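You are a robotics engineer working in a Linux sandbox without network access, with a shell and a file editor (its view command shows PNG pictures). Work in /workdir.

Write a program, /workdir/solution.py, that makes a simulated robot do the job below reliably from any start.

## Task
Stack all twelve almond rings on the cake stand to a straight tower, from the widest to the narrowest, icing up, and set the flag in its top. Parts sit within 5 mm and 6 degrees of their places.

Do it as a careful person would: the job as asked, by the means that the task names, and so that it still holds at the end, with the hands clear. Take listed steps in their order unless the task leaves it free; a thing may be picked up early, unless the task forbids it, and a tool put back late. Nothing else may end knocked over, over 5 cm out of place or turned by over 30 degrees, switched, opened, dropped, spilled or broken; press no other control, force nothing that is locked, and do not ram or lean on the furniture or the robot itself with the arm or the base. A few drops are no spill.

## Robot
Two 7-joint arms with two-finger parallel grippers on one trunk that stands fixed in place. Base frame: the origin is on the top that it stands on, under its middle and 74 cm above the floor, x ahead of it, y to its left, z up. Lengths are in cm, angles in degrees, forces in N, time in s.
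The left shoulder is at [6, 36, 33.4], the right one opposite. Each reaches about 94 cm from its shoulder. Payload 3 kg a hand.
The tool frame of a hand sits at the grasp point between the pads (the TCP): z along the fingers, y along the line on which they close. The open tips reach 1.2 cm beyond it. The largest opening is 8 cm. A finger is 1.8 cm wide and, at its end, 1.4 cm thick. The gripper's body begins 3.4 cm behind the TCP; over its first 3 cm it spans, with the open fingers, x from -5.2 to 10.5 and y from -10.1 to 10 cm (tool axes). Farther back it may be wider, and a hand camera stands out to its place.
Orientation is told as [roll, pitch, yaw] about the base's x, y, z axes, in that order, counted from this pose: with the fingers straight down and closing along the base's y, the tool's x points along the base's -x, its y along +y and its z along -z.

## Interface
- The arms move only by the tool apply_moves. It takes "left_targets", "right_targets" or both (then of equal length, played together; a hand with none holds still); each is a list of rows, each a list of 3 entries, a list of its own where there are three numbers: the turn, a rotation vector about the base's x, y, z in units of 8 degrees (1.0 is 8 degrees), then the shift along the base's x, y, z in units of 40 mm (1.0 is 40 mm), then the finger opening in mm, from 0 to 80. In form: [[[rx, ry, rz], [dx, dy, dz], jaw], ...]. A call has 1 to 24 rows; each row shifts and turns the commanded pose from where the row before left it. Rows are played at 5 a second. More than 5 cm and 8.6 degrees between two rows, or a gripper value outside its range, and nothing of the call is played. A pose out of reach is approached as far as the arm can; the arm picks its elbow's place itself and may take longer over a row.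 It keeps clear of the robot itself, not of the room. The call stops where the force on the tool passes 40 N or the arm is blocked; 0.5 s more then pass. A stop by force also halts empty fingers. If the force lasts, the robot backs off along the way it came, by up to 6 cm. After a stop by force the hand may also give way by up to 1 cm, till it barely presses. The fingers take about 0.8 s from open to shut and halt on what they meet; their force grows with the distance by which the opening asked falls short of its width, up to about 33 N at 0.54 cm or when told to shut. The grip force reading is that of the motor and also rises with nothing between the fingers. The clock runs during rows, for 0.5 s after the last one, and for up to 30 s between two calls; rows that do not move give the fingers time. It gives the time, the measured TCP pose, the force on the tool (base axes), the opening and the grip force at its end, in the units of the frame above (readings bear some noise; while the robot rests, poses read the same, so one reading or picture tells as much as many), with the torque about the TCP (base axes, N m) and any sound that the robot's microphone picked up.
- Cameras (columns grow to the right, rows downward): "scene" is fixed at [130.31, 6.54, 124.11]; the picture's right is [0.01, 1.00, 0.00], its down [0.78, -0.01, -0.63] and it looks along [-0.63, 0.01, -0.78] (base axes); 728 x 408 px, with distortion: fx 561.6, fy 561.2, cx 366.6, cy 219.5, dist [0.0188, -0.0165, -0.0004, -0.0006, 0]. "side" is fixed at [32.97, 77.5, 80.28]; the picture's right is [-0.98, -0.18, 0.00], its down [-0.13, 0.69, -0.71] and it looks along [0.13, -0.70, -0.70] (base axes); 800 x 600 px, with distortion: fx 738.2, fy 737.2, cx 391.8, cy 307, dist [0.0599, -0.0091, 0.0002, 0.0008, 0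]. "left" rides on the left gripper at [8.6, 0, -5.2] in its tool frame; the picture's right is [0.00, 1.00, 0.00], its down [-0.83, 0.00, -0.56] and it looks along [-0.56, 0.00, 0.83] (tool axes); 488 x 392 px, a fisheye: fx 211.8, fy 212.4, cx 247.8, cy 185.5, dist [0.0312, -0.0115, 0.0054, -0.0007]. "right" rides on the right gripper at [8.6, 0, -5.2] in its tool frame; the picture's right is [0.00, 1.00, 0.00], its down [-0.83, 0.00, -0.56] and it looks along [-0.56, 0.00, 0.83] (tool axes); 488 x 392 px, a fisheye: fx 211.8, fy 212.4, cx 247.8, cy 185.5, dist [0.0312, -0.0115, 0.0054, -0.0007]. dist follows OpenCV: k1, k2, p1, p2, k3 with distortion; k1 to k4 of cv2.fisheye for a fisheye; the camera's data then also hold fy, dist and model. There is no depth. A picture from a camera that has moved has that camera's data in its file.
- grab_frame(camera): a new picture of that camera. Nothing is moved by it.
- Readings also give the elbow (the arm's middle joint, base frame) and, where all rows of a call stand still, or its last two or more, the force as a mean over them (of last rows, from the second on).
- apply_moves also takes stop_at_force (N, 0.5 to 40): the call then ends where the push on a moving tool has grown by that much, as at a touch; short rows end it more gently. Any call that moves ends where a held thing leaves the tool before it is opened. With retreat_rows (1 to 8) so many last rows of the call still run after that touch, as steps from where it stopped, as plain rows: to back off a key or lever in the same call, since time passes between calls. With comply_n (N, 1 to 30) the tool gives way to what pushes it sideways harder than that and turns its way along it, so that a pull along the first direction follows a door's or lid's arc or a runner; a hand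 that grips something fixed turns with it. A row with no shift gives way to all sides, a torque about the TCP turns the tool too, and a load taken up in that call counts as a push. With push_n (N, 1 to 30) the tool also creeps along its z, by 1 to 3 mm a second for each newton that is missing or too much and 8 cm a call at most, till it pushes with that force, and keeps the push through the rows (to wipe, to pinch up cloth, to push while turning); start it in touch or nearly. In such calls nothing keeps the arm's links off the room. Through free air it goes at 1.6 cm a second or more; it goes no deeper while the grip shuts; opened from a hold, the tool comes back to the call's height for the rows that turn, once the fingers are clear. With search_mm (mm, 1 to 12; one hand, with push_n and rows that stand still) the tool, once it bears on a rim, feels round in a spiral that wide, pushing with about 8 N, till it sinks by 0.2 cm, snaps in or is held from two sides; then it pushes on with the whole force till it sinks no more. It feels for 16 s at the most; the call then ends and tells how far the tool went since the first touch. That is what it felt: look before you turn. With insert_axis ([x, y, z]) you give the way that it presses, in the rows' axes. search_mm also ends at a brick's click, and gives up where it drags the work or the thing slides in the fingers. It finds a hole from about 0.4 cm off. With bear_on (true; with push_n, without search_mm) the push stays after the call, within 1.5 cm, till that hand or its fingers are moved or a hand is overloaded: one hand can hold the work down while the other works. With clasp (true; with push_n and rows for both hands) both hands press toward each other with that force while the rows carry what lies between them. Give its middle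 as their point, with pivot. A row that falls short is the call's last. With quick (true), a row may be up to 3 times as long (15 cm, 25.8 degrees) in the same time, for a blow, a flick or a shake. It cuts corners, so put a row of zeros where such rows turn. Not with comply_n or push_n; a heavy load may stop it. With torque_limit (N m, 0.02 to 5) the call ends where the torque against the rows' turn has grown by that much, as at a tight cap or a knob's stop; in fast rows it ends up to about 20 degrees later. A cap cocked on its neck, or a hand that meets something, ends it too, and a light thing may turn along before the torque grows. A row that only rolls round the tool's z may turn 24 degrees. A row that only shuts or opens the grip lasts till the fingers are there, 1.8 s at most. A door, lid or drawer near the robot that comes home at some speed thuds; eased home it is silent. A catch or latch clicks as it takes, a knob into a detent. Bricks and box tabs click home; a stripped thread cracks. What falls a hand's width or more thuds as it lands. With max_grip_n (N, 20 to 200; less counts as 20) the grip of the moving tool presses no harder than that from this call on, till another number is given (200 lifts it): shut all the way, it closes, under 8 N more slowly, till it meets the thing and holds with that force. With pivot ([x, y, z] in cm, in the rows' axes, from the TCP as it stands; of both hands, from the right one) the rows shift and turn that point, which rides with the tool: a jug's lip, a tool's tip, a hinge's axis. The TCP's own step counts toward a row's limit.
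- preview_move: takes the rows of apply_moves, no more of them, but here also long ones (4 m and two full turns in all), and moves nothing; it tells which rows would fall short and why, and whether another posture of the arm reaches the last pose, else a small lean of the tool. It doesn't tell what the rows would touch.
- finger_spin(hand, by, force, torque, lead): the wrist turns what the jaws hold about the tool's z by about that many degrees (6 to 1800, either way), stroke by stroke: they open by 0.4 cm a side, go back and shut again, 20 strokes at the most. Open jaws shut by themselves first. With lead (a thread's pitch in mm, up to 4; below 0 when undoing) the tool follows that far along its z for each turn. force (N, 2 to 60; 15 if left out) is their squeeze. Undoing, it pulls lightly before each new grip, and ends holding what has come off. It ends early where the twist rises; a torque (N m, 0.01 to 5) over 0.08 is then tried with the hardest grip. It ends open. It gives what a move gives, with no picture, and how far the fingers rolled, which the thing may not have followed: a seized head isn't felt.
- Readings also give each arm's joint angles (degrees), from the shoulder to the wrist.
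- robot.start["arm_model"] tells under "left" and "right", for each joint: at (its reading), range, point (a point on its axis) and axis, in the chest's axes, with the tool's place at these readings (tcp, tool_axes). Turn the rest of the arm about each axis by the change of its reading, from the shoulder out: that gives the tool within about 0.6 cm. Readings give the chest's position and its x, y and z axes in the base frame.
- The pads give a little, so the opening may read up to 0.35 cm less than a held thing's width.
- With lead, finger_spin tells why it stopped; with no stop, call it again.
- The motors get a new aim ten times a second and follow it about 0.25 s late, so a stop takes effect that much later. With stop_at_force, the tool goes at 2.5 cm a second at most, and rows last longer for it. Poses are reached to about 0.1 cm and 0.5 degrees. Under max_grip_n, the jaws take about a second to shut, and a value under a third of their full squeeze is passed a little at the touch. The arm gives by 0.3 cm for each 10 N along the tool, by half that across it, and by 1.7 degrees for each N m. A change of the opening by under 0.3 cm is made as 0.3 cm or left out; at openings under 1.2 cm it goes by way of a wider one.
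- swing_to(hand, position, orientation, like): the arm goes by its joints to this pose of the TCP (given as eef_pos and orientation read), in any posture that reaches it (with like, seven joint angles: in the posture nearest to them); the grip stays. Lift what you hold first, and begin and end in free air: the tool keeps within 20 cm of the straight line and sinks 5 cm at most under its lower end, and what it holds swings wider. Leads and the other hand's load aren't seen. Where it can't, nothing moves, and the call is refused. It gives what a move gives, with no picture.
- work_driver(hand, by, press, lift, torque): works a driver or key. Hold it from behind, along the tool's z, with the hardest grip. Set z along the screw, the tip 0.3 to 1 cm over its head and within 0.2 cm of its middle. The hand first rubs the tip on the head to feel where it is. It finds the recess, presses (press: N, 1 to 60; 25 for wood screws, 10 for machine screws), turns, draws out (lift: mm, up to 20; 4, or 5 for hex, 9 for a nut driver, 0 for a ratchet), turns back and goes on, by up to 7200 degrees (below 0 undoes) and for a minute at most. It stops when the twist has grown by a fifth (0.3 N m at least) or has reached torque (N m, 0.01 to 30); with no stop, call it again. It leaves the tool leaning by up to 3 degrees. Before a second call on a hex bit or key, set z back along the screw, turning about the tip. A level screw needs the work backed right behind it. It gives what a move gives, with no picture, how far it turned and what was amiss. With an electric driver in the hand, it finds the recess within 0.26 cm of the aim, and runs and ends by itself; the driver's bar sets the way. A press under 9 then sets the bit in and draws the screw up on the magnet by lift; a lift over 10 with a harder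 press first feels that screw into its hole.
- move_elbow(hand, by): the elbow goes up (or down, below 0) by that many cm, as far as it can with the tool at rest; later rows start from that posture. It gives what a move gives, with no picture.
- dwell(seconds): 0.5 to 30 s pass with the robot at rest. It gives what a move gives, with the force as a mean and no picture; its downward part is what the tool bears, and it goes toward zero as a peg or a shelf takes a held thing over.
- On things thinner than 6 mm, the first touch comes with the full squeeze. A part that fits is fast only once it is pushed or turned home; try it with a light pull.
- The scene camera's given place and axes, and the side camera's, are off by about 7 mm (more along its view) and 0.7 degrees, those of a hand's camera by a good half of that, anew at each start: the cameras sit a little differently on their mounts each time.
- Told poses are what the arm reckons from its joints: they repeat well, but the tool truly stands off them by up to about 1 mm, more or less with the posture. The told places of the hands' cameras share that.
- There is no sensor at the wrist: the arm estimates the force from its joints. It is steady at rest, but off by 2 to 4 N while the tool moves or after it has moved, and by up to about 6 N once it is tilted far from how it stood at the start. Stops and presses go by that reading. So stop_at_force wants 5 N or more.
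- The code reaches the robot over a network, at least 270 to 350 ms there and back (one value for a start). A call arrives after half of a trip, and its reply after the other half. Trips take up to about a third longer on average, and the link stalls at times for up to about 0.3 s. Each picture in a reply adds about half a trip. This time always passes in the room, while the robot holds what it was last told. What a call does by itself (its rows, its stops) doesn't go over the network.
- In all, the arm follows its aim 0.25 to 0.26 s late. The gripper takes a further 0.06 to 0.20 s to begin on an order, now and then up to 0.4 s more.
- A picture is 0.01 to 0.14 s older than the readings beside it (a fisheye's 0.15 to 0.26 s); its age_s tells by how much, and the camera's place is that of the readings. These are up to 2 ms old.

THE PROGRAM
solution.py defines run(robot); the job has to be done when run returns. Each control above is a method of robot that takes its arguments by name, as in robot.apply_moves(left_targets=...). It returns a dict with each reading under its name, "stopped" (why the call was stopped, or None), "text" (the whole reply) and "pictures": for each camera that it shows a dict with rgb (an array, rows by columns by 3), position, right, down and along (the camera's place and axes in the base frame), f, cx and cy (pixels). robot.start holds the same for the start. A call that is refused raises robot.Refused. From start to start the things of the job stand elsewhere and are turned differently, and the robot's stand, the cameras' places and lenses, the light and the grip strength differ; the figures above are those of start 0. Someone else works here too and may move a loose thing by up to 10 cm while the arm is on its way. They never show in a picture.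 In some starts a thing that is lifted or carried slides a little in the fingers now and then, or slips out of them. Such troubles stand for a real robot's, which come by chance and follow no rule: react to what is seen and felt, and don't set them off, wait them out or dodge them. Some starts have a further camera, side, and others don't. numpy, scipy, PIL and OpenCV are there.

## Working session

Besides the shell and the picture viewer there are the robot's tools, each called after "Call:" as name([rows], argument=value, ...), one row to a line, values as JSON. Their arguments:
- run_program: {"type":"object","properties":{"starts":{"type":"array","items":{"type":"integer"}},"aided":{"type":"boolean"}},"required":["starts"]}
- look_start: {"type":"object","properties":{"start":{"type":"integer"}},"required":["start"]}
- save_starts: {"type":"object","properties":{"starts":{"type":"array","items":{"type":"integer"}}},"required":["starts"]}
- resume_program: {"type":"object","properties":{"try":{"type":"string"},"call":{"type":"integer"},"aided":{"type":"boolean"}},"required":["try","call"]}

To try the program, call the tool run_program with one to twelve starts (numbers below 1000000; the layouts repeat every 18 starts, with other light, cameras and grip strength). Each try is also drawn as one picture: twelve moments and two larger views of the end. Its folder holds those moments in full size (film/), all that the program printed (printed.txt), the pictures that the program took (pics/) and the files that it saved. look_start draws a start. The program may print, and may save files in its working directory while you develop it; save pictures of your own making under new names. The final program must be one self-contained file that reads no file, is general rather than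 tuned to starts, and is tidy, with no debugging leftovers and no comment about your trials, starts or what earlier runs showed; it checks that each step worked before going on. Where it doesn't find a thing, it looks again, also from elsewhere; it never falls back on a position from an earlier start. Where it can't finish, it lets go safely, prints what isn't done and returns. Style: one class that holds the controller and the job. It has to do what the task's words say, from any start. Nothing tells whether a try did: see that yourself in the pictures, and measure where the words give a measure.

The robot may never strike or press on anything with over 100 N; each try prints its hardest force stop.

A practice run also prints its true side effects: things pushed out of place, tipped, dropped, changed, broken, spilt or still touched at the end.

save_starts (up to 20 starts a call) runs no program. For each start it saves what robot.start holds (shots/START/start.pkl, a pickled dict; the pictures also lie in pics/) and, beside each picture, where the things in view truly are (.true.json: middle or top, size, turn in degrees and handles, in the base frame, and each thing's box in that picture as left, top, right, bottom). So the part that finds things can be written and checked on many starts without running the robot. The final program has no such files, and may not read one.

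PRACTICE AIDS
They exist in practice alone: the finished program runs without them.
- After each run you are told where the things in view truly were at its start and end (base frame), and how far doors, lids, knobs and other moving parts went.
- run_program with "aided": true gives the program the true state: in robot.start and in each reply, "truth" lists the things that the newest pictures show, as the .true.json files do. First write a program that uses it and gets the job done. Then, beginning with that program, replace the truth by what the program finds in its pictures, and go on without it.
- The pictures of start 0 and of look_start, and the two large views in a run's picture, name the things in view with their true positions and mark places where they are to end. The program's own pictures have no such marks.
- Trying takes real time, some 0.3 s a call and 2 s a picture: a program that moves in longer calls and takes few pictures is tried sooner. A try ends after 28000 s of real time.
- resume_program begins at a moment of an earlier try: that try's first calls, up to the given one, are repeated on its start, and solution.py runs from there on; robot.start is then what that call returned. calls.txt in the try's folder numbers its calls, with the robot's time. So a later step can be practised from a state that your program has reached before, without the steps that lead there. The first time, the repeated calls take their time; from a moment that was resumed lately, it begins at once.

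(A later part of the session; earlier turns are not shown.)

```bash
cd /workdir; sed -n 1,520p dev/p2_job.py
```

```text
# ---------------------------------------------------------------- the hand and the room it needs

def opposite(side):
    return SIDES[1 - SIDES.index(side)]


def hand_rotation(yaw, lean=0.0, roll=0.0):
    """Fingers down at this yaw; a lean above nil lifts the camera's side, a roll tips the hand sideways."""
    return turn(UP * yaw) @ turn((roll, lean, 0.0)) @ TOOL_DOWN


def hand_angles(rotation):
    """The yaw, lean and roll of a hand's rotation."""
    upright = levelled(frame(rotation=rotation @ TOOL_DOWN))[:3, :3]
    roll, lean, _ = turn_between(np.eye(3), upright.T @ rotation @ TOOL_DOWN)
    return np.array([bearing(upright[:, 0]), lean, roll])


def finger_points(opening):
    faces = opening / 2 + np.array([0.0, FINGER_THICKNESS])
    tips = grid((-FINGER_HALF_WIDTH, 0, FINGER_HALF_WIDTH), np.r_[faces, -faces], [FINGER_TIP])
    return np.vstack([tips, grid((-1.2, 1.2), (-opening / 2 - 2.9, opening / 2 + 2.9), [-0.6])])


@lru_cache(None)
def body_points():
    """Points on the underside of the palm, the camera and the wrist."""
    palm = grid(np.arange(-4.5, 3.1, 1.5), np.linspace(-10, 10, 14), [PALM])
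    camera = grid(np.arange(4.5, 10.6, 1.5), (-1.5, 0, 1.5), [PALM])
    return np.vstack([palm, camera, 8 * heading(np.arange(0.0, 360, 15)) - 13 * UP])


def ring_points(diameter):
    return diameter / 2 * heading(np.arange(0.0, 360, 15)) - RING_HEIGHT / 2 * UP


def flag_points():
    foot = MARZIPAN_RADIUS * heading(np.arange(0.0, 360, 45)) - MARZIPAN_HALF_HEIGHT * UP
    cloth = grid(np.linspace(0, CLOTH_X[1], 7), [0], CLOTH_Z)
    return np.vstack([foot, cloth, np.linspace(-PEG_TIP, STICK_TOP, 9)[:, None] * UP])


def ring_obstacle(diameter, pose):
    """An obstacle is an upright tube: x, y, the radius and half the thickness of its wall, and its top."""
    top = pose[2, 3] + RING_HEIGHT / 2 + diameter / 2 * np.sin(np.radians(max(0, tilt_of(pose) - 3)))
    return pose[0, 3], pose[1, 3], (diameter - WALL) / 2, WALL / 2, top


def gaps(poses, points, obstacles):
    """How far each point of a body lies beside each obstacle and above it, in each of the body's poses."""
    world = np.einsum("nij,pj->npi", poses[:, :3, :3], points) + poses[:, None, :3, 3]
    radius = np.hypot(world[..., :1] - obstacles[:, 0], world[..., 1:2] - obstacles[:, 1])
    return abs(radius - obstacles[:, 2]) - obstacles[:, 3], world[..., 2:] - obstacles[:, 4]


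def clearance(poses, points, obstacles):
    return np.maximum(*gaps(poses, points, obstacles)).min((1, 2))


def lift_needed(poses, points, side_room, obstacles):
    """By how much each pose has to rise for a body to pass above the obstacles that are near it."""
    beside, above = gaps(poses, points, obstacles)
    return np.where(beside < side_room, HEAD_ROOM - above, 0).max((1, 2)).clip(0)


def tightness(room, least, ample):
    """A cost that is nil for ample room and grows to 1 at the least room; less is ruled out."""
    return np.where(room < least, np.inf, np.clip((ample - room) / (ample - least), 0, 1) ** 2)


def held_width(diameter):
    """The opening at which the pads touch a ring: round its outside if it is small, else across its wall."""
    return diameter - 0.04 if diameter <= WIDEST_HELD_OUTSIDE else WALL + 0.02


def ring_grips(diameter):
    """Ways to take a ring, as tool poses in its frame."""
    poses = []
    radii = [0] if diameter <= WIDEST_HELD_OUTSIDE else np.array([-1, 1]) * (diameter - WALL - 0.08) / 2
    for yaw, lean in product(np.arange(0.0, 360, 10), (-14, -7, 0, 14, 28, 42)):
        rotation = hand_rotation(yaw, lean)
        height = TIP_ROOM - RING_HEIGHT / 2 - (finger_points(0)[:12] @ rotation[2]).min()
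        poses += [frame(heading(yaw + 90) * radius + UP * height, rotation) for radius in radii]
    return np.array(poses)


def ring_openings(diameter):
    """Choices of (opening, least room beside the fingers, cost) for going down on a ring."""
    width = held_width(diameter)
    if diameter <= WIDEST_HELD_OUTSIDE:
        return [(min(8.0, width + 1.3), 0.1, 0.0), (min(8.0, width + 0.45), 0.0, 1.5)]
    return [(width + 0.8, 0.1, 0.0), (width + 0.17, -0.2, 3.0)]


def flag_grips():
    """Ways to take the flag, as (tool pose in its frame, width): by its stick or, lying flat, by its marzipan."""
    leans = [(180, lean) for lean in range(0, 71, 14)] + [(0, lean) for lean in range(-56, 15, 14)]
    grips = [(frame(UP * 4.2, hand_rotation(yaw, lean)), STICK_WIDTH) for yaw, lean in leans]
    return grips + [(backed(frame(UP * 0.7, hand_rotation(yaw, 76)), 0.4), 2 * MARZIPAN_RADIUS)
                    for yaw in range(60, 301, 10)]


def rim_risk(view, poses, opening, diameter, ring):
    """From 0 to 1, how likely the fingers outside a ring are to land on the dark rim of its tray."""
    faces = opening / 2 + np.arange(0.3, 2.2, 0.3)
    points = np.einsum("nij,pj->npi", poses[:, :3, :3], grid((-1.2, 0, 1.2), np.r_[faces, -faces], [0.9]))
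    points += poses[:, None, :3, 3]
    outside = np.linalg.norm(points[..., :2] - ring[:2, 3], axis=-1) > diameter / 2 + 0.6
    seen = in_sight(view, points.reshape(-1, 3), [(diameter, ring)]).reshape(outside.shape) & outside
    if not seen.any():
        return np.zeros(len(poses))
    brightness = lookup(view.red, project(view, points))
    darkest = np.where(seen, brightness / np.percentile(brightness[seen], 75), 1).min(1)
    unseen = 1 - seen.sum(1) / np.maximum(outside.sum(1), 1)
    return np.maximum(np.clip((0.65 - darkest) / 0.25, 0, 1), 0.4 * unseen)


# ---------------------------------------------------------------- the job

def label(name):
    return f"{name} cm ring" if name in DIAMETERS else name


def sits_right(name, pose, place):
    error = pose[:3, 3] - place
    print(f"The {label(name)} is {np.linalg.norm(error):.2f} cm and {tilt_of(pose):.1f} degrees off its place.")
    tolerances = FLAG_TOLERANCES if name == FLAG else RING_TOLERANCES
    return np.less([np.hypot(*error[:2]), abs(error[2]), tilt_of(pose)], tolerances).all()


class Setback(Exception):
    """A step didn't work; the job goes on from what is seen next."""


class CakeBuilder:
    """Controls the arm that works, keeps track of where the things are, and does the job."""

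    def __init__(self, robot):
        self.robot = robot
        self.reading = robot.start
        self.side = None
        self.main_side = SIDES[0]
        self.aim = None
        self.opening = None
        self.openings = dict.fromkeys(SIDES, 2.4)
        self.mounts = {}
        self.view = None
        self.stand = None
        self.tower = []
        self.loose = {}
        self.last_seen = {}
        self.homes = {}
        self.flag = None
        self.flag_is_set = False
        self.snags = []
        self.unreached = []
        self.load = None
        self.tries = 0

    # ------------------------------------------------------------ arm

    def use(self, side):
        """Makes this the arm that moves and readings refer to; the other one keeps its pose and its grip."""
        if self.side:
            self.openings[self.side] = self.opening
        self.side = side
        self.aim, self.opening = self.tool(), self.openings[side]

    def read(self, name):
        return self.reading[f"{self.side}_{name}"]

    def tool(self):
        rotation = Rotation.from_euler("xyz", self.read("orientation"), degrees=True)
        return frame(self.read("eef_pos"), rotation.as_matrix() @ TOOL_DOWN)

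    def shoulder(self, side=None):
        return np.array(self.robot.start["arm_model"][side or self.side]["point"][0]) * (1, 1, 0)

    def easy_yaw(self, position):
        """The yaw at which the wrist is amid its range, with the hand at this position."""
        arm = self.robot.start["arm_model"][self.side]
        return bearing(position - self.shoulder()) + np.sign(arm["axis"][6][2]) * np.mean(arm["range"][6])

    def twist(self, pose):
        return wrapped(hand_angles(pose[:3, :3])[0] - self.easy_yaw(pose[:3, 3]))

    def crowding(self, poses):
        """By how much the wrist and the palm are too near the feet of the arms and of the trunk."""
        feet = np.array([(*self.shoulder()[:2], 0, 14, 99), (*self.shoulder(opposite(self.side))[:2], 0, 0, 99),
                         (0, 0, 0, -6, 99)])
        wrist = gaps(poses, np.array([-25 * UP]), feet)[0].min((1, 2))
        palm = gaps(poses, body_points()[:-24], feet)[0].min((1, 2))
        return np.maximum(0, 23 - wrist) + 3 * np.maximum(0, 12.5 - palm)

    def strain(self, poses):
        """A cost for tool poses that twist the wrist far, lean the hand, weren't reached before or crowd the robot."""
        costs = [(self.twist(pose) / 100) ** 4 + (180 - tilt_of(pose)) / 7
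                 + 5 * sum(alike(pose, other, 10, 15) for other in self.unreached) for pose in poses]
        return costs + self.crowding(poses)

    def effort(self, poses):
        """The strain of tool poses, with a cost for the turn that leads there."""
        turning = np.array([abs(self.twist(pose) - self.twist(self.tool())) for pose in poses]) / 90
        return self.strain(poses) + turning

    def rows(self, poses, pace=np.inf, turn_pace=np.inf):
        rows, last = [], self.aim
        for pose in poses:
            shift, rotation = pose[:3, 3] - last[:3, 3], turn_between(last[:3, :3], pose[:3, :3])
            count = int(max(np.linalg.norm(shift) / pace, np.linalg.norm(rotation) / turn_pace)) + 1
            rows += count * [[list(rotation / count / 8), list(shift / count / 4), 10 * self.opening]]
            last = pose
        return rows

    def still(self, count):
        return count * [[[0, 0, 0], [0, 0, 0], 10 * self.opening]]

    def play(self, rows, **options):
        """Plays rows and checks that the tool followed. The aim is kept within the arm's own play of the tool."""
        position, rotation = self.aim[:3, 3], self.aim[:3, :3]
        for row in rows:
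            position, rotation = position + 4 * np.array(row[1]), turn(8 * np.array(row[0])) @ rotation
        self.reading = self.robot.apply_moves(**{f"{self.side}_targets": rows}, **options)
        tool = self.tool()
        lag, turn_lag = position - tool[:3, 3], turn_between(tool[:3, :3], rotation)
        self.aim = frame(tool[:3, 3] + lag.clip(-0.06, 0.06), turn(turn_lag.clip(-0.3, 0.3)) @ tool[:3, :3])
        if self.reading["stopped"]:
            raise Setback(f"the move was cut short ({self.reading['stopped']})")
        if np.linalg.norm(lag) > 0.7:
            self.unreached.append(frame(position, rotation))
            raise Setback("the arm didn't reach its aim")

    def move(self, *poses, pace=3.5, **options):
        """Moves the tool through the poses in straight lines."""
        rows = self.rows(poses, pace, 8.0) + self.still(1)
        for first in range(0, len(rows), 24):
            self.play(rows[first:first + 24], **options)

    def rise(self, height, pace=3.5):
        self.move(shifted(self.aim, UP * height), pace=pace)

    def set_fingers(self, opening, wait=3):
        self.opening = float(np.clip(opening, 0, 8))
        self.play(self.still(wait), max_grip_n=20)
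        return self.read("width"), self.read("finger_force")

    def obstacles(self, without=None):
        rings = self.tower + [(diameter, pose) for diameter, (_, pose) in self.loose.items()]
        tubes = [(0, 0, 0, 1000, 0), *self.snags, *(ring_obstacle(*ring) for ring in rings if ring[0] != without)]
        if self.stand is not None:
            tubes.append((*self.stand[:2, 3], 0, STAND_RADIUS, STAND_TOP))
        if self.flag is not None and without != FLAG:
            tubes += [(x, y, 0, 0.5, z + 0.2) for x, y, z in placed(self.flag.pose, flag_points())]
            tubes.append((*self.flag.pose[:2, 3], 0, MARZIPAN_RADIUS, self.flag.pose[2, 3] + MARZIPAN_HALF_HEIGHT))
            if self.flag.cloth_score < CLOTH_SEEN:
                tubes.append((*self.flag.pose[:2, 3], 0, CLOTH_X[1], self.flag.pose[2, 3] + STICK_TOP))
        return np.array(tubes, float)

    def route(self, goal, detour=0.0):
        """Poses that lead to the goal on an arc round the shoulder, with the hand and its load above all things."""
        def polar(pose):
            out = pose[:3, 3] - self.shoulder()
            return np.r_[np.hypot(*out[:2]), bearing(out), out[2], self.twist(pose), hand_angles(pose[:3, :3])[1:]]

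        start = self.aim
        first, last = polar(start), polar(goal)
        count = int(max((level_distance(start, goal) + abs(detour)) / 2.6, np.linalg.norm((last - first)[3:]) / 6)) + 2
        aside = detour * unit(np.cross(UP, goal[:3, 3] - start[:3, 3]))
        poses = []
        for share in np.linspace(0, 1, count):
            radius, angle, height, twist, lean, roll = first + share * (last - first)
            position = self.shoulder() + radius * heading(angle) + height * UP + aside * np.sin(np.pi * share)
            poses.append(frame(position, hand_rotation(twist + self.easy_yaw(position), lean, roll)))
        poses = np.array(poses)
        parts = [(body_points(), SIDE_ROOM), (finger_points(self.opening), SIDE_ROOM)]
        if self.load:
            parts.append((placed(self.load.pose, self.load.points), LOAD_ROOM))
            poses[:, 2, 3] = min(start[2, 3], goal[2, 3])
        heights = poses[:, 2, 3] + np.max([lift_needed(poses, *part, self.obstacles()) for part in parts], axis=0)
        heights = np.r_[start[2, 3], maximum_filter1d(heights, 3), goal[2, 3]]
        heights = np.minimum(np.maximum.accumulate(heights[1:-1]), np.maximum.accumulate(heights[-2:0:-1])[::-1])
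        poses[:, 2, 3] = heights
        if start[2, 3] > heights[0]:
            poses[0] = start
        return [*poses, goal]

    def in_reach(self, goal, *beyond, detour=0.0):
        route = self.route(goal, detour)
        rows = self.rows([*route[:-1:len(route) // 16 + 1], goal, *beyond])
        return "every row is in reach" in self.robot.preview_move(**{f"{self.side}_targets": rows})["text"]

    def cheapest(self, costs, reachable):
        """The index of the cheapest choice that is reachable(index); setbacks shuffle the costs."""
        costs = costs + 0.7 * self.tries * np.random.default_rng(self.tries).random(len(costs))
        for index in np.argsort(costs)[:120]:
            if np.isfinite(costs[index]) and reachable(index):
                return index
        raise Setback("no clear pose is in reach")

    def travel(self, goal):
        self.move(*self.route(goal))

    def carry_low(self, goal):
        """Travels with a load on the route that keeps it lowest, and over what is known to be table."""
        known = [*self.last_seen.values(), *(self.shoulder(side) for side in SIDES)]
        edges = ConvexHull(np.array(known)[:, :2], qhull_options="QJ").equations
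        routes, costs = [np.array(self.route(goal, detour)) for detour in DETOURS], []
        for poses in routes:
            x, y, z = (poses @ self.load.pose)[:, :3, 3].T
            overhang = np.maximum(edges @ [x, y, np.ones_like(x)], 0).max()
            loftiness = np.hypot(np.diff(x), np.diff(y)) @ z[1:] ** 2 / 50
            costs.append(loftiness + 10 * overhang + self.crowding(poses).sum())
        self.move(*routes[self.cheapest(np.array(costs), lambda index: self.in_reach(goal, detour=DETOURS[index]))])

    def take_arm(self, side):
        """Parks the other arm out of the way on its own side, with its elbow up."""
        self.use(opposite(side))
        outward = 15 * np.sign(self.shoulder()[1])
        self.travel(frame(self.shoulder() + 65 * heading(outward) + 35 * UP, hand_rotation(outward)))
        self.reading = self.robot.move_elbow(hand=self.side, by=15)
        self.use(side)

    def unwind(self):
        """Swings the arm back into its first posture if its shoulder has wound round so far that it lacks reach."""
        usual = self.robot.start[f"{self.side}_joint angles"]
        if abs(self.read("joint angles")[0] - usual[0]) > 90:
            self.rise(MEETING_POINT[2] - self.aim[2, 3])
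            self.reading = self.robot.swing_to(hand=self.side, position=list(MEETING_POINT), like=list(usual),
                                               orientation=[0.0, 0.0, float(self.easy_yaw(MEETING_POINT))])
            self.aim = self.tool()

    # ------------------------------------------------------------ looking

    def look(self):
        picture = self.robot.grab_frame(camera=self.side)["pictures"][self.side]
        mount = self.mounts.get(self.side, np.zeros(6))
        self.view = mounted(make_view(picture, self.tool(), self.read("width")), mount)
        return self.view

    def look_down_at(self, point, height, twists=(0, -50, 50, -100, 100)):
        """Takes a picture from above a point, or from as near to there as the arm gets."""
        inward = unit((self.shoulder() + (30, 0, 0) - point) * (1, 1, 0))
        poses = []
        for offset, twist in product((0, 7, 14), twists):
            camera = np.r_[point[:2], height] + offset * inward
            rotation = hand_rotation(self.easy_yaw(camera) + twist, 20)
            poses.append(frame(camera - rotation @ CAMERA, rotation))
        poses = np.array(poses)
        costs = np.arange(len(poses)) + 2 * self.crowding(poses) + tightness(self.hand_room(poses), 1.5, 2)
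        self.travel(poses[self.cheapest(costs, lambda index: self.in_reach(poses[index]))])
        return self.look()

    def hand_room(self, poses):
        return clearance(poses, np.vstack([body_points(), finger_points(self.opening)]), self.obstacles())

    def note_rings(self, view, span):
        """Updates the loose rings from a picture. One never lifted and too far off to tell lies flat on its tray."""
        plane = frame((*view.tool[:2, 3], TRAY_FLOOR + RING_HEIGHT))
        icing_map, steps = plane_map(view, view.icing, plane, span)
        sightings = []
        for diameter in DIAMETERS[len(self.tower):]:
            guesses = ring_guesses(icing_map, steps, plane, diameter, 3)
            if diameter == self.due() and diameter in self.last_seen:
                fallen = shifted(plane, -UP * RING_HEIGHT / 2) @ FLIP
                guesses += circle_guesses(view, plain_pattern(diameter), fallen, span, 3)
            guesses = [pose for _, pose in guesses]
            if diameter in self.loose:
                pose = self.loose[diameter][1]
                near = np.linalg.norm(pose[:3, 3] - view.centre) < 28
                if near and in_sight(view, placed(pose, ring_points(diameter) + UP), self.tower).all():
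                    del self.loose[diameter]
                    guesses.append(pose)
            for guess in guesses:
                score, pose = fit_ring(view, diameter, guess, self.tower, least_shown=0.75)
                if np.linalg.norm(pose[:3, 3] - view.centre) > 24 and diameter not in self.homes:
                    pose = guess
                elif score > 0.5:
                    score, pose = refit_ring(view, diameter, pose, self.tower, least_shown=0.75)
                sightings.append((score, pose, diameter))
        for sighting in sorted(sightings, key=lambda sighting: -sighting[0]):
            self.note_ring(*sighting)

    def note_ring(self, score, pose, diameter):
        """Records a sighting unless a better one stands for that ring, or for one of a like size at that spot."""
        rivals = [other for other, (_, place) in self.loose.items()
                  if other == diameter or (abs(other - diameter) < 2 and level_distance(pose, place) < 2.5)]
        if score > max([RING_SEEN] + [self.loose[other][0] for other in rivals]):
            self.loose = {other: ring for other, ring in self.loose.items() if other not in rivals}
            self.loose[diameter] = score, pose
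            self.last_seen[diameter] = pose[:3, 3]

    def note_fallen_ring(self, view, diameter, near):
        """Looks near a point for a missing ring that leans on other things or lies on them, with either side up."""
        for floor, flip in product((TRAY_FLOOR, TRAY_FLOOR + RING_HEIGHT, STAND_TOP), (np.eye(4), FLIP)):
            if diameter not in self.loose:
                poses = resting_poses(diameter, near, floor) @ flip
                score, pose = find_ring(view, diameter, poses, 4.5, self.tower, least_shown=0.5)
                if not self.tower or self.apart_from_tower(diameter, pose):
                    self.note_ring(score, pose, diameter)

    def apart_from_tower(self, diameter, pose):
        """Whether a ring can be in this pose, rather than being a likeness that the tower's own rings make."""
        core = (diameter - WALL) / 2 * heading(np.arange(0.0, 360, 15))
        tower = np.array([ring_obstacle(*ring) for ring in self.tower])
        return level_distance(pose, self.stand) > 2.5 and clearance(pose[None], core, tower)[0] > 0

    def note_flag(self, view):
        """Updates the flag from a picture that shows its marzipan over the stand or at the height of the trays."""
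        for middle, outline in pink_blobs(view):
            distance = np.linalg.norm(middle - view.centre)
            if abs(middle[2] - FLAG_HEIGHT) < 0.15 * distance < 7:
                middle[2] = FLAG_HEIGHT
            elif self.stand is None or level_distance(frame(middle), self.stand) > STAND_RADIUS:
                continue
            pose, error = fit_marzipan([(view, outline)], frame(middle), (9, 9, 0.01))
            pose, score = fit_cloth([view], pose[:3, 3], UPRIGHT)
            moved = self.flag is None or level_distance(pose, self.flag.pose) > 1.5
            if error < 2.5 and (moved or score > min(self.flag.cloth_score, 2 * CLOTH_SEEN)):
                self.record_flag(pose, score)

    def record_flag(self, pose, cloth_score):
        self.flag, self.last_seen[FLAG] = SimpleNamespace(pose=pose, cloth_score=cloth_score), pose[:3, 3]

    def note_all(self, view, span=34):
        self.note_rings(view, span)
        self.note_flag(view)
        if self.stand is None:
            score, pose = find_stand(view, view.tool[:3, 3], span)
            if score > STAND_SEEN:
                self.stand = frame((*pose[:2, 3], STAND_TOP))
                self.last_seen[STAND] = pose[:3, 3]

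    def knows(self, name):
        return {STAND: self.stand is not None, FLAG: self.flag is not None}.get(name, name in self.loose)

    def search(self, name):
        """Looks over the table for a thing, spot by spot outward from where it was last seen."""
        near = self.last_seen.get(name, self.last_seen.get(STAND, np.array([40.0, 0, 0])))
        spots = np.vstack([np.zeros((1, 3)), 22 * heading(np.arange(45.0, 360, 90)),
                           26 * heading(np.arange(0.0, 360, 90)), 44 * heading(np.arange(0.0, 360, 30))]) + near
        if name in self.last_seen:
            spots = np.insert(spots, 1, near + 9 * heading(np.arange(0.0, 360, 120)), axis=0)
        for spot in spots:
            if self.knows(name):
                return
            if spot[0] < 4 or min(np.linalg.norm((spot - self.shoulder(side))[:2]) for side in SIDES) < 10:
                continue
            with suppress(Setback):
                view = self.look_down_at(spot, 30 + RING_HEIGHT * max(0, len(self.tower) - 8))
                self.note_all(view)
                if name in DIAMETERS and name in self.last_seen and np.linalg.norm(spot - near) < 30:
                    self.note_fallen_ring(view, name, spot)
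        if not self.knows(name):
            self.tries += MOST_TRIES // 2
            raise Setback(f"the search for the {label(name)} found nothing")

    def nearer_arm(self):
        """The arm from which the farthest of the things seen so far is nearest."""
        places = np.reshape(list(self.last_seen.values()), (-1, 3))
        return min(SIDES, key=lambda side: np.linalg.norm(places - self.shoulder(side), axis=1).max(initial=0))

    def survey(self):
        """Finds the stand, the rings and the flag, and takes the arm that reaches them best."""
        for side in SIDES:
            self.use(side)
            self.note_all(self.look())
        self.main_side = self.nearer_arm()
        self.take_arm(self.main_side)
        for name in (STAND, DIAMETERS[0], FLAG):
            self.search(name)
        self.main_side = self.nearer_arm()

    def calibrate(self):
        """Finds how the camera sits on its mount, from looks at the stand out of several directions."""
        sightings = []
        for twist, lean, roll, aside in ((80, 0, 0, 0), (45, 34, 0, 5), (20, 15, 20, -5),
                                         (-20, 15, -20, 5), (-60, 34, 0, -5), (-100, 5, 0, 0)):
            rotation = hand_rotation(self.easy_yaw(self.tower_top()) + twist, lean, roll)
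            pose = frame(self.tower_top() + rotation @ (-19 * CAMERA_AXIS - CAMERA + (0, aside, 0)), rotation)
            if self.hand_room(pose[None])[0] > 2 and self.in_reach(pose):
                self.travel(pose)
                score, seen = find_stand(self.look(), self.stand[:3, 3], 3, self.tower)
                if score > STAND_SEEN:
                    sightings.append((self.view, trace(self.view, stand_pattern(), seen, 2, self.tower)))
        mount, stand, error = fit_mount(self.stand, sightings) if len(sightings) >= 4 else (None, None, np.inf)
        if error > 0.6:
            self.stand = self.stand if self.tower else None
            raise Setback("too few looks at the stand agree to check the camera")
        self.mounts[self.side] = mount
        if not self.tower:
            self.stand = frame((*stand[:2, 3], STAND_TOP))

    def follow_stand(self, view):
        """Checks the stand's place in a picture that can show it, and takes the tower along if it has been moved."""
        screens = self.tower + self.load_screens()
        if len(facing(view, stand_pattern(), self.stand, screens)) < len(stand_pattern().points) / 4:
            return
        score, pose = fit_stand(view, self.stand, screens)
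        if score < STAND_FOLLOWED:
            score, pose = find_stand(view, self.stand[:3, 3], 12)
        if score < STAND_FOLLOWED:
            raise Setback("the stand isn't to be seen")
        shift = (pose[:3, 3] - self.stand[:3, 3]) * (1, 1, 0)
        if np.linalg.norm(shift) > 0.2:
            self.stand = shifted(self.stand, shift)
            self.tower = [(diameter, shifted(pose, shift)) for diameter, pose in self.tower]

    def follow_top_ring(self, view):
        """Checks in a picture that can show it that the tower's top ring hasn't been brushed out of place."""
        for diameter, pose in self.tower[-1:]:
            pattern, screens = icing_pattern(diameter), self.load_screens()
            if len(facing(view, pattern, pose, screens)) < len(pattern.points) / 4:
                return
            pushes = np.arange(-1.2, 1.3, 0.4)
            others = [pose @ frame((x, y, 0), turn(UP * yaw)) for x, y, yaw in grid(pushes, pushes, (-6, 0, 6))]
            score, pose = follow_ring(view, diameter, pose, others, screens)
            if score < RING_FOLLOWED or not self.note_top_ring(len(self.tower) - 1, pose):
                raise Setback(f"the {label(diameter)} is no longer in its place")
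```

```bash
cd /workdir; sed -n 520,1050p dev/p2_job.py
```

```text
                raise Setback(f"the {label(diameter)} is no longer in its place")

    def load_screens(self):
        """The load as something that hides other things; the marzipan counts as a ring without a hole."""
        if self.load is None:
            return []
        return [(2 * MARZIPAN_RADIUS if self.load.name == FLAG else self.load.name, self.tool() @ self.load.pose)]

    # ------------------------------------------------------------ rings

    def plan_grip(self, diameter, ring):
        """The tool pose and the opening with which a ring is best taken where it lies."""
        ring = ring @ FLIP if upside_down(ring) else ring
        poses = (levelled(ring) if tilt_of(ring) < 3 else ring) @ ring_grips(diameter)
        choices, obstacles = ring_openings(diameter), self.obstacles(without=diameter)
        common = self.effort(poses) + 8 * tightness(clearance(poses, body_points(), obstacles), 0.5, 3)
        costs = np.array([common + cost + 3 * tightness(clearance(poses, finger_points(opening), obstacles), least, 0.5)
                          + 8 * rim_risk(self.view, poses, opening, diameter, ring)
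                          for opening, least, cost in choices])
        index = self.cheapest(costs.min(0), lambda index: self.in_reach(backed(poses[index], OVERLOOK), poses[index]))
        return poses[index], choices[costs[:, index].argmin()][0]

    def approach_ring(self, diameter):
        """Brings the open fingers to just above a ring, looking on the way; gives its pose and the grip's."""
        overlooked = None
        for _ in range(8):
            self.search(diameter)
            ring = self.loose[diameter][1]
            grip, self.opening = self.plan_grip(diameter, ring)
            if overlooked is None or level_distance(ring, overlooked) > 3:
                self.travel(backed(grip, OVERLOOK))
                self.note_all(self.look(), 22)
                self.note_fallen_ring(self.view, diameter, ring[:3, 3])
                overlooked = ring if diameter in self.loose else None
                continue
            self.travel(shifted(grip, UP * HOVER))
            score, seen = refit_ring(self.look(), diameter, ring)
            if score > RING_FOLLOWED and np.linalg.norm(seen[:3, 3] - ring[:3, 3]) < 0.6:
                sunk = TRAY_FLOOR + RING_HEIGHT / 2 - seen[2, 3]
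                on_tray = diameter not in self.homes and 0 < sunk < 0.3
                return seen, shifted(grip, seen[:3, 3] - ring[:3, 3] + UP * sunk * on_tray)
            overlooked = None
        raise Setback(f"the {label(diameter)} couldn't be made out")

    def grip_ring(self, diameter):
        """Shuts the fingers on a ring with a light force, and checks that it is between them."""
        opening = held_width(diameter) - GRIP_FORCE / PAD_STIFFNESS
        for _ in range(4):
            width, force = self.set_fingers(opening, 4)
            if width < held_width(diameter) - 0.45:
                break
            if GRIP_RANGE[0] < force < GRIP_RANGE[1]:
                return
            self.set_fingers(opening + 0.35, 2)
            opening += (force - GRIP_FORCE) / PAD_STIFFNESS * 0.7
        raise Setback(f"the fingers didn't get a light hold of the {label(diameter)}")

    def see_held_ring(self):
        """Measures how the ring lies in the fingers, where it may have slid, drooped or swivelled between the pads."""
        view, diameter = self.look(), self.load.name
        slides = grid((-0.5, 0, 0.5), (0, 0.4, 0.8), (-7, 0, 7), range(-32, 33, 8))
        others = [view.tool @ frame((x, 0, z), turn((droop, swivel, 0))) @ self.load.pose
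                  for x, z, droop, swivel in slides]
        score, pose = follow_ring(view, diameter, view.tool @ self.load.pose, others)
        if score < RING_FOLLOWED or self.read("finger_force") < 2:
            raise Setback(f"the {label(diameter)} isn't in the fingers")
        self.load.pose = np.linalg.inv(view.tool) @ pose

    def on_stand(self, diameter, ring):
        """Whether a ring lies or leans on the stand, icing up."""
        near = level_distance(ring, self.stand) < STAND_RADIUS + diameter / 2
        return near and ring[2, 3] > RING_HEIGHT and not upside_down(ring)

    def next_ring(self):
        """The ring that is due, unless a smaller one has fallen on the stand and has to be taken away first."""
        for diameter in sorted(self.homes):
            if diameter < self.due():
                self.search(diameter)
                if self.on_stand(diameter, self.loose[diameter][1]):
                    return diameter
        return self.due()

    def pick_ring(self, diameter):
        """Takes a ring up. One that lay on the tower may have hidden a pushed ring, and isn't to be put back there."""
        if self.flag and self.flag.cloth_score < CLOTH_SEEN:
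            with suppress(Setback):
                self.measure_flag()
        self.search(diameter)
        if upside_down(self.loose[diameter][1]) and opposite(self.side) not in self.mounts:
            self.take_arm(opposite(self.side))
            self.calibrate()
            self.take_arm(self.main_side)
        ring, grip = self.approach_ring(diameter)
        try:
            if self.opening < held_width(diameter) + 0.4:
                self.move(shifted(grip, UP * 0.85), pace=0.3, stop_at_force=8)
                self.set_fingers(held_width(diameter) + 1.2)
                self.set_fingers(held_width(diameter) + 0.6, 2)
            self.move(grip, pace=0.4, stop_at_force=8)
        except Setback:
            if self.reading["stopped"]:
                tips = placed(self.tool(), finger_points(self.opening)[:12])
                self.snags += [(x, y, 0, 0.1, z + 0.3) for x, y, z in tips]
            raise
        self.grip_ring(diameter)
        del self.loose[diameter]
        self.take_up(diameter, ring_points(diameter), ring, held_width(diameter) + 0.8)
        home = self.homes.setdefault(diameter, (ring[:3, 3], hand_angles(grip[:3, :3])[0]))
        self.lift_ring(diameter, ring)
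        if self.on_stand(diameter, ring):
            self.load.taken_at = self.tool_for(*home)
            if level_distance(ring, self.stand) < STAND_RADIUS:
                self.check_tower()

    def lift_ring(self, diameter, ring):
        """Lifts the ring just gripped; one that reaches under the stand's plate is first drawn out from there."""
        overlap = STAND_RADIUS + diameter / 2 + 0.5 - level_distance(ring, self.stand)
        if overlap > 0 and ring[2, 3] < RING_HEIGHT:
            raised, outward = shifted(self.aim, UP * 0.5), heading(bearing(ring[:3, 3] - self.stand[:3, 3]))
            self.move(raised, shifted(raised, overlap * outward + UP * 0.7), pace=0.4, stop_at_force=8)
        self.rise(3.0, pace=1.5)

    def take_up(self, name, points, pose, freed_at):
        """Notes a load: its outer points, its pose in the hand, and the opening that sets it free."""
        self.load = SimpleNamespace(name=name, points=points, pose=np.linalg.inv(self.tool()) @ pose,
                                    freed_at=freed_at, taken_at=self.tool())

    def turn_over(self):
        """Passes a ring that is held upside down to the other hand, which takes it from the side of its icing."""
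        self.see_held_ring()
        giver, load = self.side, self.load
        on_edge = frame(MEETING_POINT, turn((90 * np.sign(self.shoulder()[1]), 0, 0)))
        poses = on_edge @ [frame(rotation=turn(UP * yaw)) for yaw in range(0, 360, 15)] @ np.linalg.inv(load.pose)
        self.carry_low(frame(MEETING_POINT, hand_rotation(self.easy_yaw(MEETING_POINT))))
        self.travel(poses[self.cheapest(self.effort(poses), lambda index: self.in_reach(poses[index]))])
        ring, fingers = self.tool() @ load.pose, placed(self.tool(), finger_points(self.opening))
        self.use(opposite(giver))
        self.load = None
        try:
            ring = self.take_held_ring(load.name, ring, fingers)
        except (Setback, self.robot.Refused):
            self.back_off(load.freed_at)
            self.take_arm(giver)
            self.load = load
            raise
        self.use(giver)
        self.back_off(load.freed_at)
        self.take_arm(opposite(giver))
        self.take_up(load.name, load.points, ring, load.freed_at)
        self.load.taken_at = self.tool_for(*self.homes[load.name])

    def take_held_ring(self, diameter, ring, fingers):
        """Grips a ring that the other hand holds out, clear of the fingers at these points; gives the ring's pose."""
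        self.opening = min(8.0, held_width(diameter) + 1.5)
        grips = ring @ [grip for grip in ring_grips(diameter) if tilt_of(grip) > 179]
        room = np.array([cdist(placed(grip, finger_points(self.opening)), fingers).min() for grip in grips])
        costs = self.effort(grips) + 8 * tightness(room, 1.0, 3.0)
        grip = grips[self.cheapest(costs, lambda index: self.in_reach(backed(grips[index], 12), grips[index]))]
        self.travel(backed(grip, 12))
        self.move(backed(grip, 5))
        score, seen = find_ring(self.look(), diameter, tipped(ring, (0, 10)), 2)
        if score < RING_FOLLOWED:
            raise Setback(f"the {label(diameter)} isn't to be seen in the other hand")
        grip = shifted(grip, seen[:3, 3] - ring[:3, 3])
        self.move(backed(grip, 2), grip, pace=0.4, stop_at_force=8)
        self.grip_ring(diameter)
        return seen

    def back_off(self, opening):
        """Opens the fingers and draws them back; the hand that holds on is not to be kept waiting by a setback."""
        with suppress(Setback):
            self.set_fingers(max(opening, self.opening), 4)
        with suppress(Setback):
            self.move(backed(self.aim, 12), pace=1.5)

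    def tool_for(self, place, yaw):
        """The tool pose near this yaw at which the load stands upright at a position."""
        rotation = hand_rotation(yaw, *hand_angles(self.tool()[:3, :3])[1:])
        upright = levelled(frame(rotation=rotation @ self.load.pose[:3, :3]))
        return shifted(upright, place) @ np.linalg.inv(self.load.pose)

    def carry_to(self, place, height, see_load):
        """Carries the load to a height above the position that place() gives, and lines it up by sight."""
        see_load()
        yaws = np.arange(0.0, 360, 15)
        poses = np.array([self.tool_for(place(), yaw) for yaw in yaws])
        costs = self.effort(poses) + 8 * tightness(clearance(poses, body_points(), self.obstacles()), 0.5, 3)
        yaw = yaws[self.cheapest(costs, lambda index: self.in_reach(shifted(poses[index], UP * height), poses[index]))]
        self.carry_low(self.tool_for(place() + UP * height, yaw))
        for _ in range(5):
            see_load()
            self.follow_stand(self.view)
            self.follow_top_ring(self.view)
            goal = self.tool_for(place() + UP * height, yaw)
            if alike(goal, self.tool(), 0.4, 3):
                return shifted(goal, -UP * height)
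            self.travel(goal)
        raise Setback("the load doesn't line up with its place")

    def tower_top(self):
        return self.stand[:3, 3] + UP * RING_HEIGHT * len(self.tower)

    def place_ring(self):
        if upside_down(self.tool() @ self.load.pose):
            self.turn_over()
        diameter = self.load.name
        goal = self.carry_to(lambda: self.tower_top() + UP * RING_HEIGHT / 2, HEAD_ROOM + 0.2, self.see_held_ring)
        self.move(shifted(goal, UP * 0.6), pace=0.6)
        with suppress(Setback):
            self.move(shifted(goal, UP * 0.04), pace=0.3, stop_at_force=8)
        ring = self.release()
        self.rise(4.0, pace=2)
        score, ring = refit_ring(self.look(), diameter, ring)
        self.follow_stand(self.view)
        if score < RING_FOLLOWED or not self.note_top_ring(len(self.tower), ring):
            raise Setback(f"the {label(diameter)} doesn't sit right")

    def note_top_ring(self, level, ring):
        """Records a ring that is seen at this level as the tower's top if it sits right, else as loose."""
        diameter = DIAMETERS[level]
        del self.tower[level:]
        self.loose.pop(diameter, None)
        if sits_right(diameter, ring, self.tower_top() + UP * RING_HEIGHT / 2):
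            self.tower.append((diameter, ring))
        else:
            self.loose[diameter] = RING_CLEAR, ring
        return len(self.tower) > level

    def check_tower(self):
        """Looks whether a ring has come to lie on the tower, or its top ring has been pushed out of place."""
        view = self.look_down_at(self.stand[:3, 3], self.tower_top()[2] + 17)
        self.follow_stand(view)
        fits = []
        for level in range(max(len(self.tower) - 2, 0), min(len(self.tower) + 1, len(DIAMETERS))):
            seat = shifted(self.stand, UP * RING_HEIGHT * (level + 0.5))
            fits.append((*find_ring(view, DIAMETERS[level], tipped(seat, (0, 10, 20)), 5, least_shown=0.6), level))
        score, ring, level = max(fits, key=lambda fit: fit[0])
        if score > RING_CLEAR:
            self.note_top_ring(level, ring)

    # ------------------------------------------------------------ flag

    def look_at(self, point, yaws):
        """Takes a slanting picture of a point, at the first of these yaws that is clear and in reach."""
        rotations = [hand_rotation(yaw, lean) for lean in (0, 15) for yaw in yaws]
        poses = np.array([frame(point - rotation @ (20 * CAMERA_AXIS + CAMERA), rotation) for rotation in rotations])
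        costs = 0.2 * np.arange(len(poses)) + self.strain(poses) + 5 * tightness(self.hand_room(poses), 1.5, 3)
        self.travel(poses[self.cheapest(costs, lambda index: self.in_reach(poses[index]))])
        return self.look()

    def measure_flag(self):
        """Measures the flag's pose from looks out of two directions."""
        near, outlines = self.flag.pose, []
        for angle in bearing(near[:3, 0]) + np.array([50, 130]):
            view = self.look_at(near[:3, 3] + 2 * UP, angle + np.array([0, 180, 20, 200, -20, 160]))
            blobs = [blob for blob in pink_blobs(view) if np.linalg.norm(blob[0] - near[:3, 3]) < 13]
            outlines += [(view, outline) for _, outline in blobs[:1]]
        if len(outlines) < 2:
            self.flag = None
            raise Setback("the flag isn't to be seen")
        pose, score, error = fit_flag(outlines, blobs[0][0])
        self.record_flag(pose, score)
        if error > 2 or score < CLOTH_SEEN:
            raise Setback("the flag couldn't be made out")
        return pose

    def see_marzipan(self, expected):
        """The flag's pose near an expected one, from a new picture; None where it isn't there."""
        for middle, outline in pink_blobs(self.look()):
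            if np.linalg.norm(middle - expected[:3, 3]) < 3:
                return fit_marzipan([(self.view, outline)], expected, (0.3, 0.3, 0.3))[0]
        return None

    def see_held_flag(self):
        """Measures how the flag hangs in the fingers; where they hide its marzipan, their force has to tell."""
        expected = self.tool() @ self.load.pose
        pose = self.see_marzipan(expected)
        if in_sight(self.view, placed(expected, marzipan_surface())).mean() < 0.95:
            pose = expected if self.holds() else None
        if pose is None or np.linalg.norm(pose[:3, 3] - expected[:3, 3]) > 1.8:
            raise Setback("the flag isn't in the fingers")
        self.load.pose = np.linalg.inv(self.tool()) @ pose

    def pinch(self, width):
        """Shuts the fingers on a part of the flag by a hair, since a firm pinch squashes the marzipan.

        The fingers don't always stop so finely, so they try anew, from different openings, till the hold lasts.
        """
        strokes = cycle((PINCH_STROKE, 0.35, PINCH_STROKE, 0.65))
        for share, stroke in zip(np.linspace(1, 0.5, 60).clip(min=0.92), strokes):
            with suppress(Setback):
                if all(self.set_fingers(width * share, 4)[1] > PINCH_FORCE for _ in range(2)):
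                    return
            self.set_fingers(width + stroke, 2)
        raise Setback("the fingers didn't get hold of the flag")

    def flag_seat(self):
        return self.tower_top() + UP * (PEG_TIP - PEG_SINKS)

    def check_flag(self):
        """Measures the flag and notes whether it sits right in the tower's top."""
        flag = self.measure_flag()
        self.flag_is_set = sits_right(FLAG, flag, self.flag_seat())
        return levelled(flag) if tilt_of(flag) < 2.5 else flag

    def pick_flag(self, flag):
        grips, widths = zip(*flag_grips())
        poses, obstacles = flag @ np.array(grips), self.obstacles(without=FLAG)
        costs = self.strain(poses) + 8 * tightness(clearance(poses, body_points(), obstacles), 0.5, 3)
        for index, (grip, width) in enumerate(zip(grips, widths)):
            fingers = clearance(poses[[index]], finger_points(width + PINCH_STROKE), obstacles)[0]
            costs[index] += (180 - tilt_of(grip)) / 10 + 3 * tightness(fingers, 0.1, 0.6)
        index = self.cheapest(costs, lambda index: self.in_reach(backed(poses[index], 5), poses[index]))
        self.opening = widths[index] + PINCH_STROKE
        self.travel(backed(poses[index], 5))
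        seen = self.see_marzipan(flag)
        if seen is None or level_distance(seen, flag) > 0.6:
            raise Setback("the flag isn't where it was")
        grip = shifted(poses[index], seen[:3, 3] - flag[:3, 3])
        with suppress(Setback):
            self.move(backed(grip, 4), grip, pace=0.5, stop_at_force=6)
        if np.linalg.norm(self.tool()[:3, 3] - grip[:3, 3]) > 0.7:
            raise Setback("the fingers met something on their way to the flag")
        self.pinch(widths[index])
        self.flag = None
        self.take_up(FLAG, flag_points(), seen, widths[index] + PINCH_STROKE)
        self.rise(3.0, pace=1.0)
        self.see_held_flag()

    def place_flag(self):
        height = PEG_SINKS + HEAD_ROOM + 0.2
        self.rise(max(0, self.flag_seat()[2] + height - (self.tool() @ self.load.pose)[2, 3]))
        goal = self.carry_to(self.flag_seat, height, self.see_held_flag)
        self.move(shifted(goal, UP * (PEG_SINKS + 0.4)), pace=0.6)
        with suppress(Setback):
            self.move(shifted(goal, UP * 0.04), pace=0.3, stop_at_force=6)
        self.record_flag(self.release(), 1.0)
        self.move(backed(self.aim, 5), pace=1.5)
        self.check_flag()
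        if not self.flag_is_set:
            raise Setback("the flag doesn't sit right")

    # ------------------------------------------------------------ the whole job

    def holds(self):
        """Whether the fingers still press on their load."""
        return self.read("finger_force") > PINCH_FORCE / 3 and self.read("width") > STICK_WIDTH / 2

    def release(self):
        """Opens the fingers, and gives the pose in which the load was left."""
        load, pose = self.load, self.tool() @ self.load.pose
        self.load, self.last_seen[load.name] = None, pose[:3, 3]
        self.set_fingers(load.freed_at, 4)
        return pose

    def set_down(self):
        """Lowers the load to the height that it was taken from, or till it touches something, and lets go."""
        with suppress(Setback):
            self.move(shifted(self.aim, UP * (self.load.taken_at[2, 3] - self.aim[2, 3])), pace=0.4, stop_at_force=8)
        self.release()
        self.rise(6.0)

    def put_back(self):
        self.travel(shifted(self.load.taken_at, UP * 3))
        self.set_down()

    def recover(self, last):
        """Gets clear after a setback. A load that is still held gets a second try before it is put back."""
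        if self.load and not self.holds():
            self.release()
        if self.load is None:
            self.set_fingers(max(self.opening, self.read("width") + 0.5))
        with suppress(Setback):
            self.rise(2.0 if self.load else 6.0, pace=2)
        if self.load and (last or self.tries % 2 == 0):
            self.put_back()
        if self.load is None and self.stand is not None and not last:
            self.loose.pop(self.due(), None)
            if self.tries > 1:
                self.unwind()
            self.check_tower()

    def due(self):
        """The part that goes on the tower next."""
        return [*DIAMETERS, FLAG][len(self.tower)]

    def next_step(self):
        if self.stand is None:
            self.survey()
        elif self.load is None and self.side != self.main_side:
            self.take_arm(self.main_side)
        elif self.side not in self.mounts and self.load is None:
            self.calibrate()
        elif self.load and self.load.name != self.due():
            self.put_back()
        elif self.due() != FLAG:
            if self.load is None:
                self.pick_ring(self.next_ring())
            if self.load.name == self.due():
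                self.place_ring()
        elif self.load is None:
            self.search(FLAG)
            flag = self.check_flag()
            if not self.flag_is_set:
                self.pick_flag(flag)
                self.place_flag()
        else:
            self.place_flag()

    def build(self):
        setbacks = 0
        while not self.flag_is_set and self.tries < MOST_TRIES and setbacks < 4 * MOST_TRIES:
            try:
                self.next_step()
                self.tries = 0
            except (Setback, self.robot.Refused) as setback:
                print(f"Setback: {setback}.")
                self.tries, setbacks = self.tries + 1, setbacks + 1
                with suppress(Setback, self.robot.Refused):
                    self.recover(last=self.tries >= MOST_TRIES or setbacks == 4 * MOST_TRIES)
        if self.load:
            with suppress(Setback, self.robot.Refused):
                self.set_down()
        if self.flag_is_set:
            print("The tower stands and the flag is set.")
        else:
            print(f"Not done: {len(DIAMETERS) - len(self.tower)} rings aren't stacked, and the flag isn't set.")


def run(robot):
    CakeBuilder(robot).build()
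```

View /workdir/runs/086_start1108/film.png

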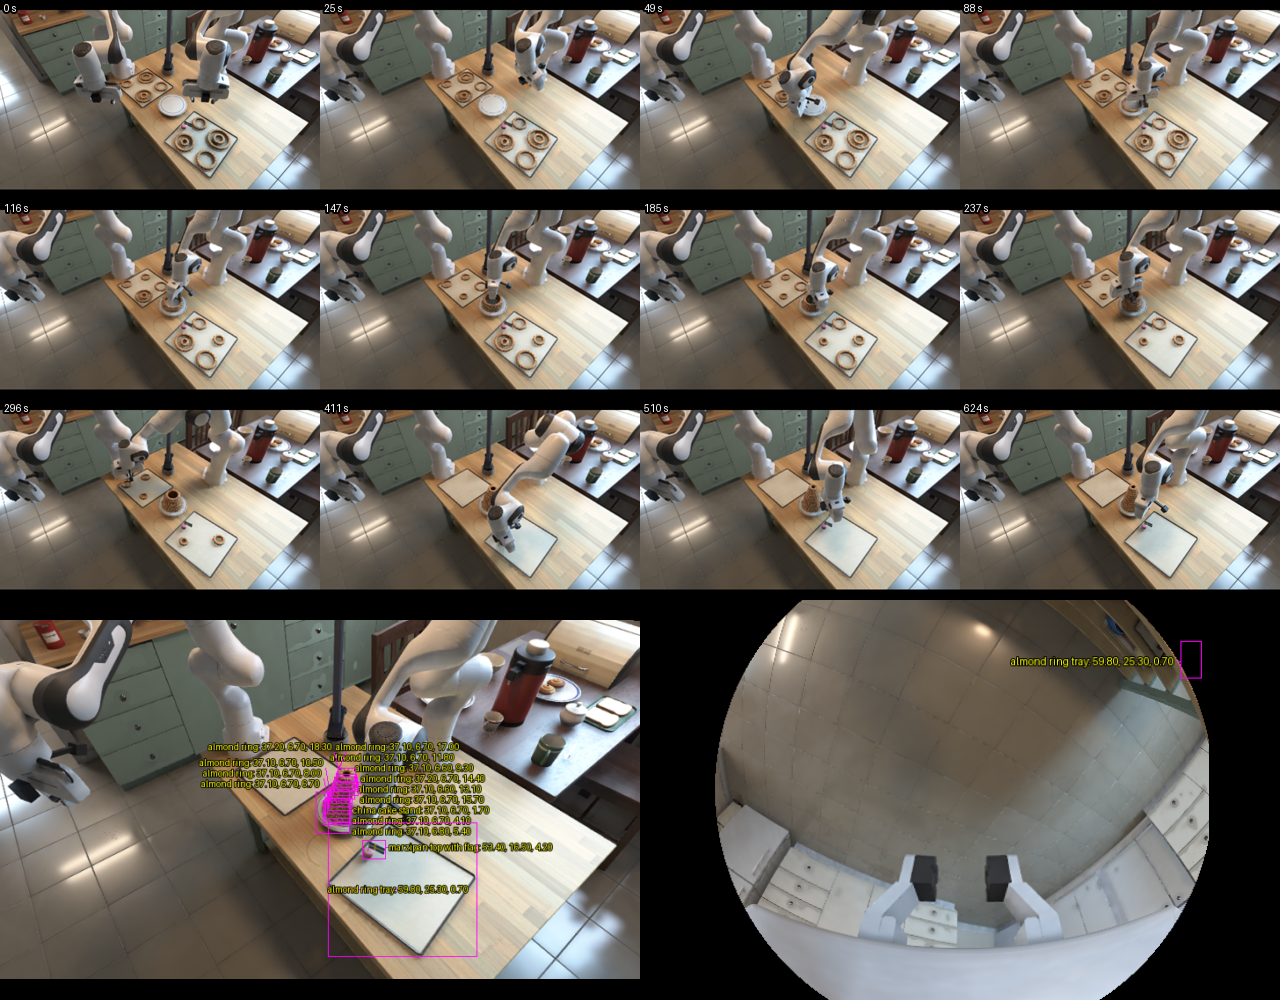

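```bash
cd /workdir; ls runs/086_start1108/pics/*left.png | tail -42 | xargs -n1 basename | tr '\n' ' '; cat runs/086_start1108/pics/230_left.json; sed -n '215,300p' runs/086_start1108/calls.txt | cut -c1-170
```

```text
278_left.png 283_left.png 288_left.png 291_left.png 294_left.png 299_left.png 303_left.png 308_left.png 311_left.png 315_left.png 319_left.png 323_left.png 328_left.png 332_left.png 335_left.png 338_left.png 346_left.png 349_left.png 357_left.png 360_left.png 364_left.png 367_left.png 370_left.png 375_left.png 379_left.png 382_left.png 385_left.png 392_left.png 396_left.png 399_left.png 402_left.png 407_left.png 410_left.png 413_left.png 417_left.png 422_left.png 425_left.png 428_left.png 436_left.png 439_left.png 442_left.png 445_left.png {"position": [28.11, -21.27, 13.51], "right": [0.3826, -0.9239, -0.001], "down": [-0.6156, -0.2557, 0.7454], "along": [-0.689, -0.2847, -0.6666], "f": 211.8, "cx": 247.8, "cy": 185.5, "fy": 212.4, "dist": [0.0312, -0.0115, 0.0054, -0.0007], "model": "fisheye", "age_s": 0.213}215 327.1 s grab_frame
216 328.2 s preview_move
217 330.2 s apply_moves
218 330.5 s grab_frame
219 332.6 s apply_moves
220 334.2 s apply_moves
221 335.8 s apply_moves
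222 336.1 s grab_frame
223 336.7 s preview_move
224 337.1 s preview_move
225 342.3 s apply_moves
226 342.6 s grab_frame
227 344.3 s apply_moves
228 345.7 s apply_moves
229 347.5 s apply_moves
230 349.1 s apply_moves
231 349.4 s grab_frame
232 350.2 s preview_move
233 354.4 s apply_moves
234 354.7 s grab_frame
235 355.8 s preview_move
236 357.9 s apply_moves
237 358.2 s grab_frame
238 360.2 s apply_moves
239 362.2 s apply_moves
240 363.6 s apply_moves
241 364.0 s grab_frame
242 364.5 s preview_move
243 364.9 s preview_move
244 370.2 s apply_moves
245 370.5 s grab_frame
246 372.1 s apply_moves
247 373.6 s apply_moves
248 375.4 s apply_moves
249 377.0 s apply_moves
250 377.3 s grab_frame
251 378.1 s preview_move
252 381.6 s apply_moves
253 381.9 s grab_frame
254 382.9 s preview_move
255 384.9 s apply_moves
256 385.2 s grab_frame
257 387.2 s apply_moves
258 389.8 s apply_moves
259 391.4 s apply_moves
260 391.7 s grab_frame
261 392.2 s preview_move
262 392.6 s preview_move
263 396.4 s apply_moves
264 396.8 s grab_frame
265 398.4 s apply_moves
266 399.8 s apply_moves
267 401.6 s apply_moves
268 403.3 s apply_moves
269 403.6 s grab_frame
270 404.3 s preview_move
271 408.2 s apply_moves
272 408.5 s grab_frame
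273 409.4 s preview_move
274 411.4 s apply_moves
275 411.7 s grab_frame
276 413.8 s apply_moves
277 416.2 s apply_moves
278 417.8 s apply_moves
279 418.1 s grab_frame
280 418.6 s preview_move
281 419.1 s preview_move
282 423.5 s apply_moves
283 423.8 s grab_frame
284 425.4 s apply_moves
285 426.9 s apply_moves
286 428.7 s apply_moves
287 430.3 s apply_moves
288 430.6 s grab_frame
289 431.1 s preview_move
290 433.9 s apply_moves
291 434.3 s grab_frame
292 434.8 s preview_move
293 439.0 s apply_moves
294 439.4 s grab_frame
295 440.3 s preview_move
296 443.9 s apply_moves
297 444.2 s grab_frame
298 447.7 s apply_moves
299 450.9 s apply_moves
300 452.3 s apply_moves
```

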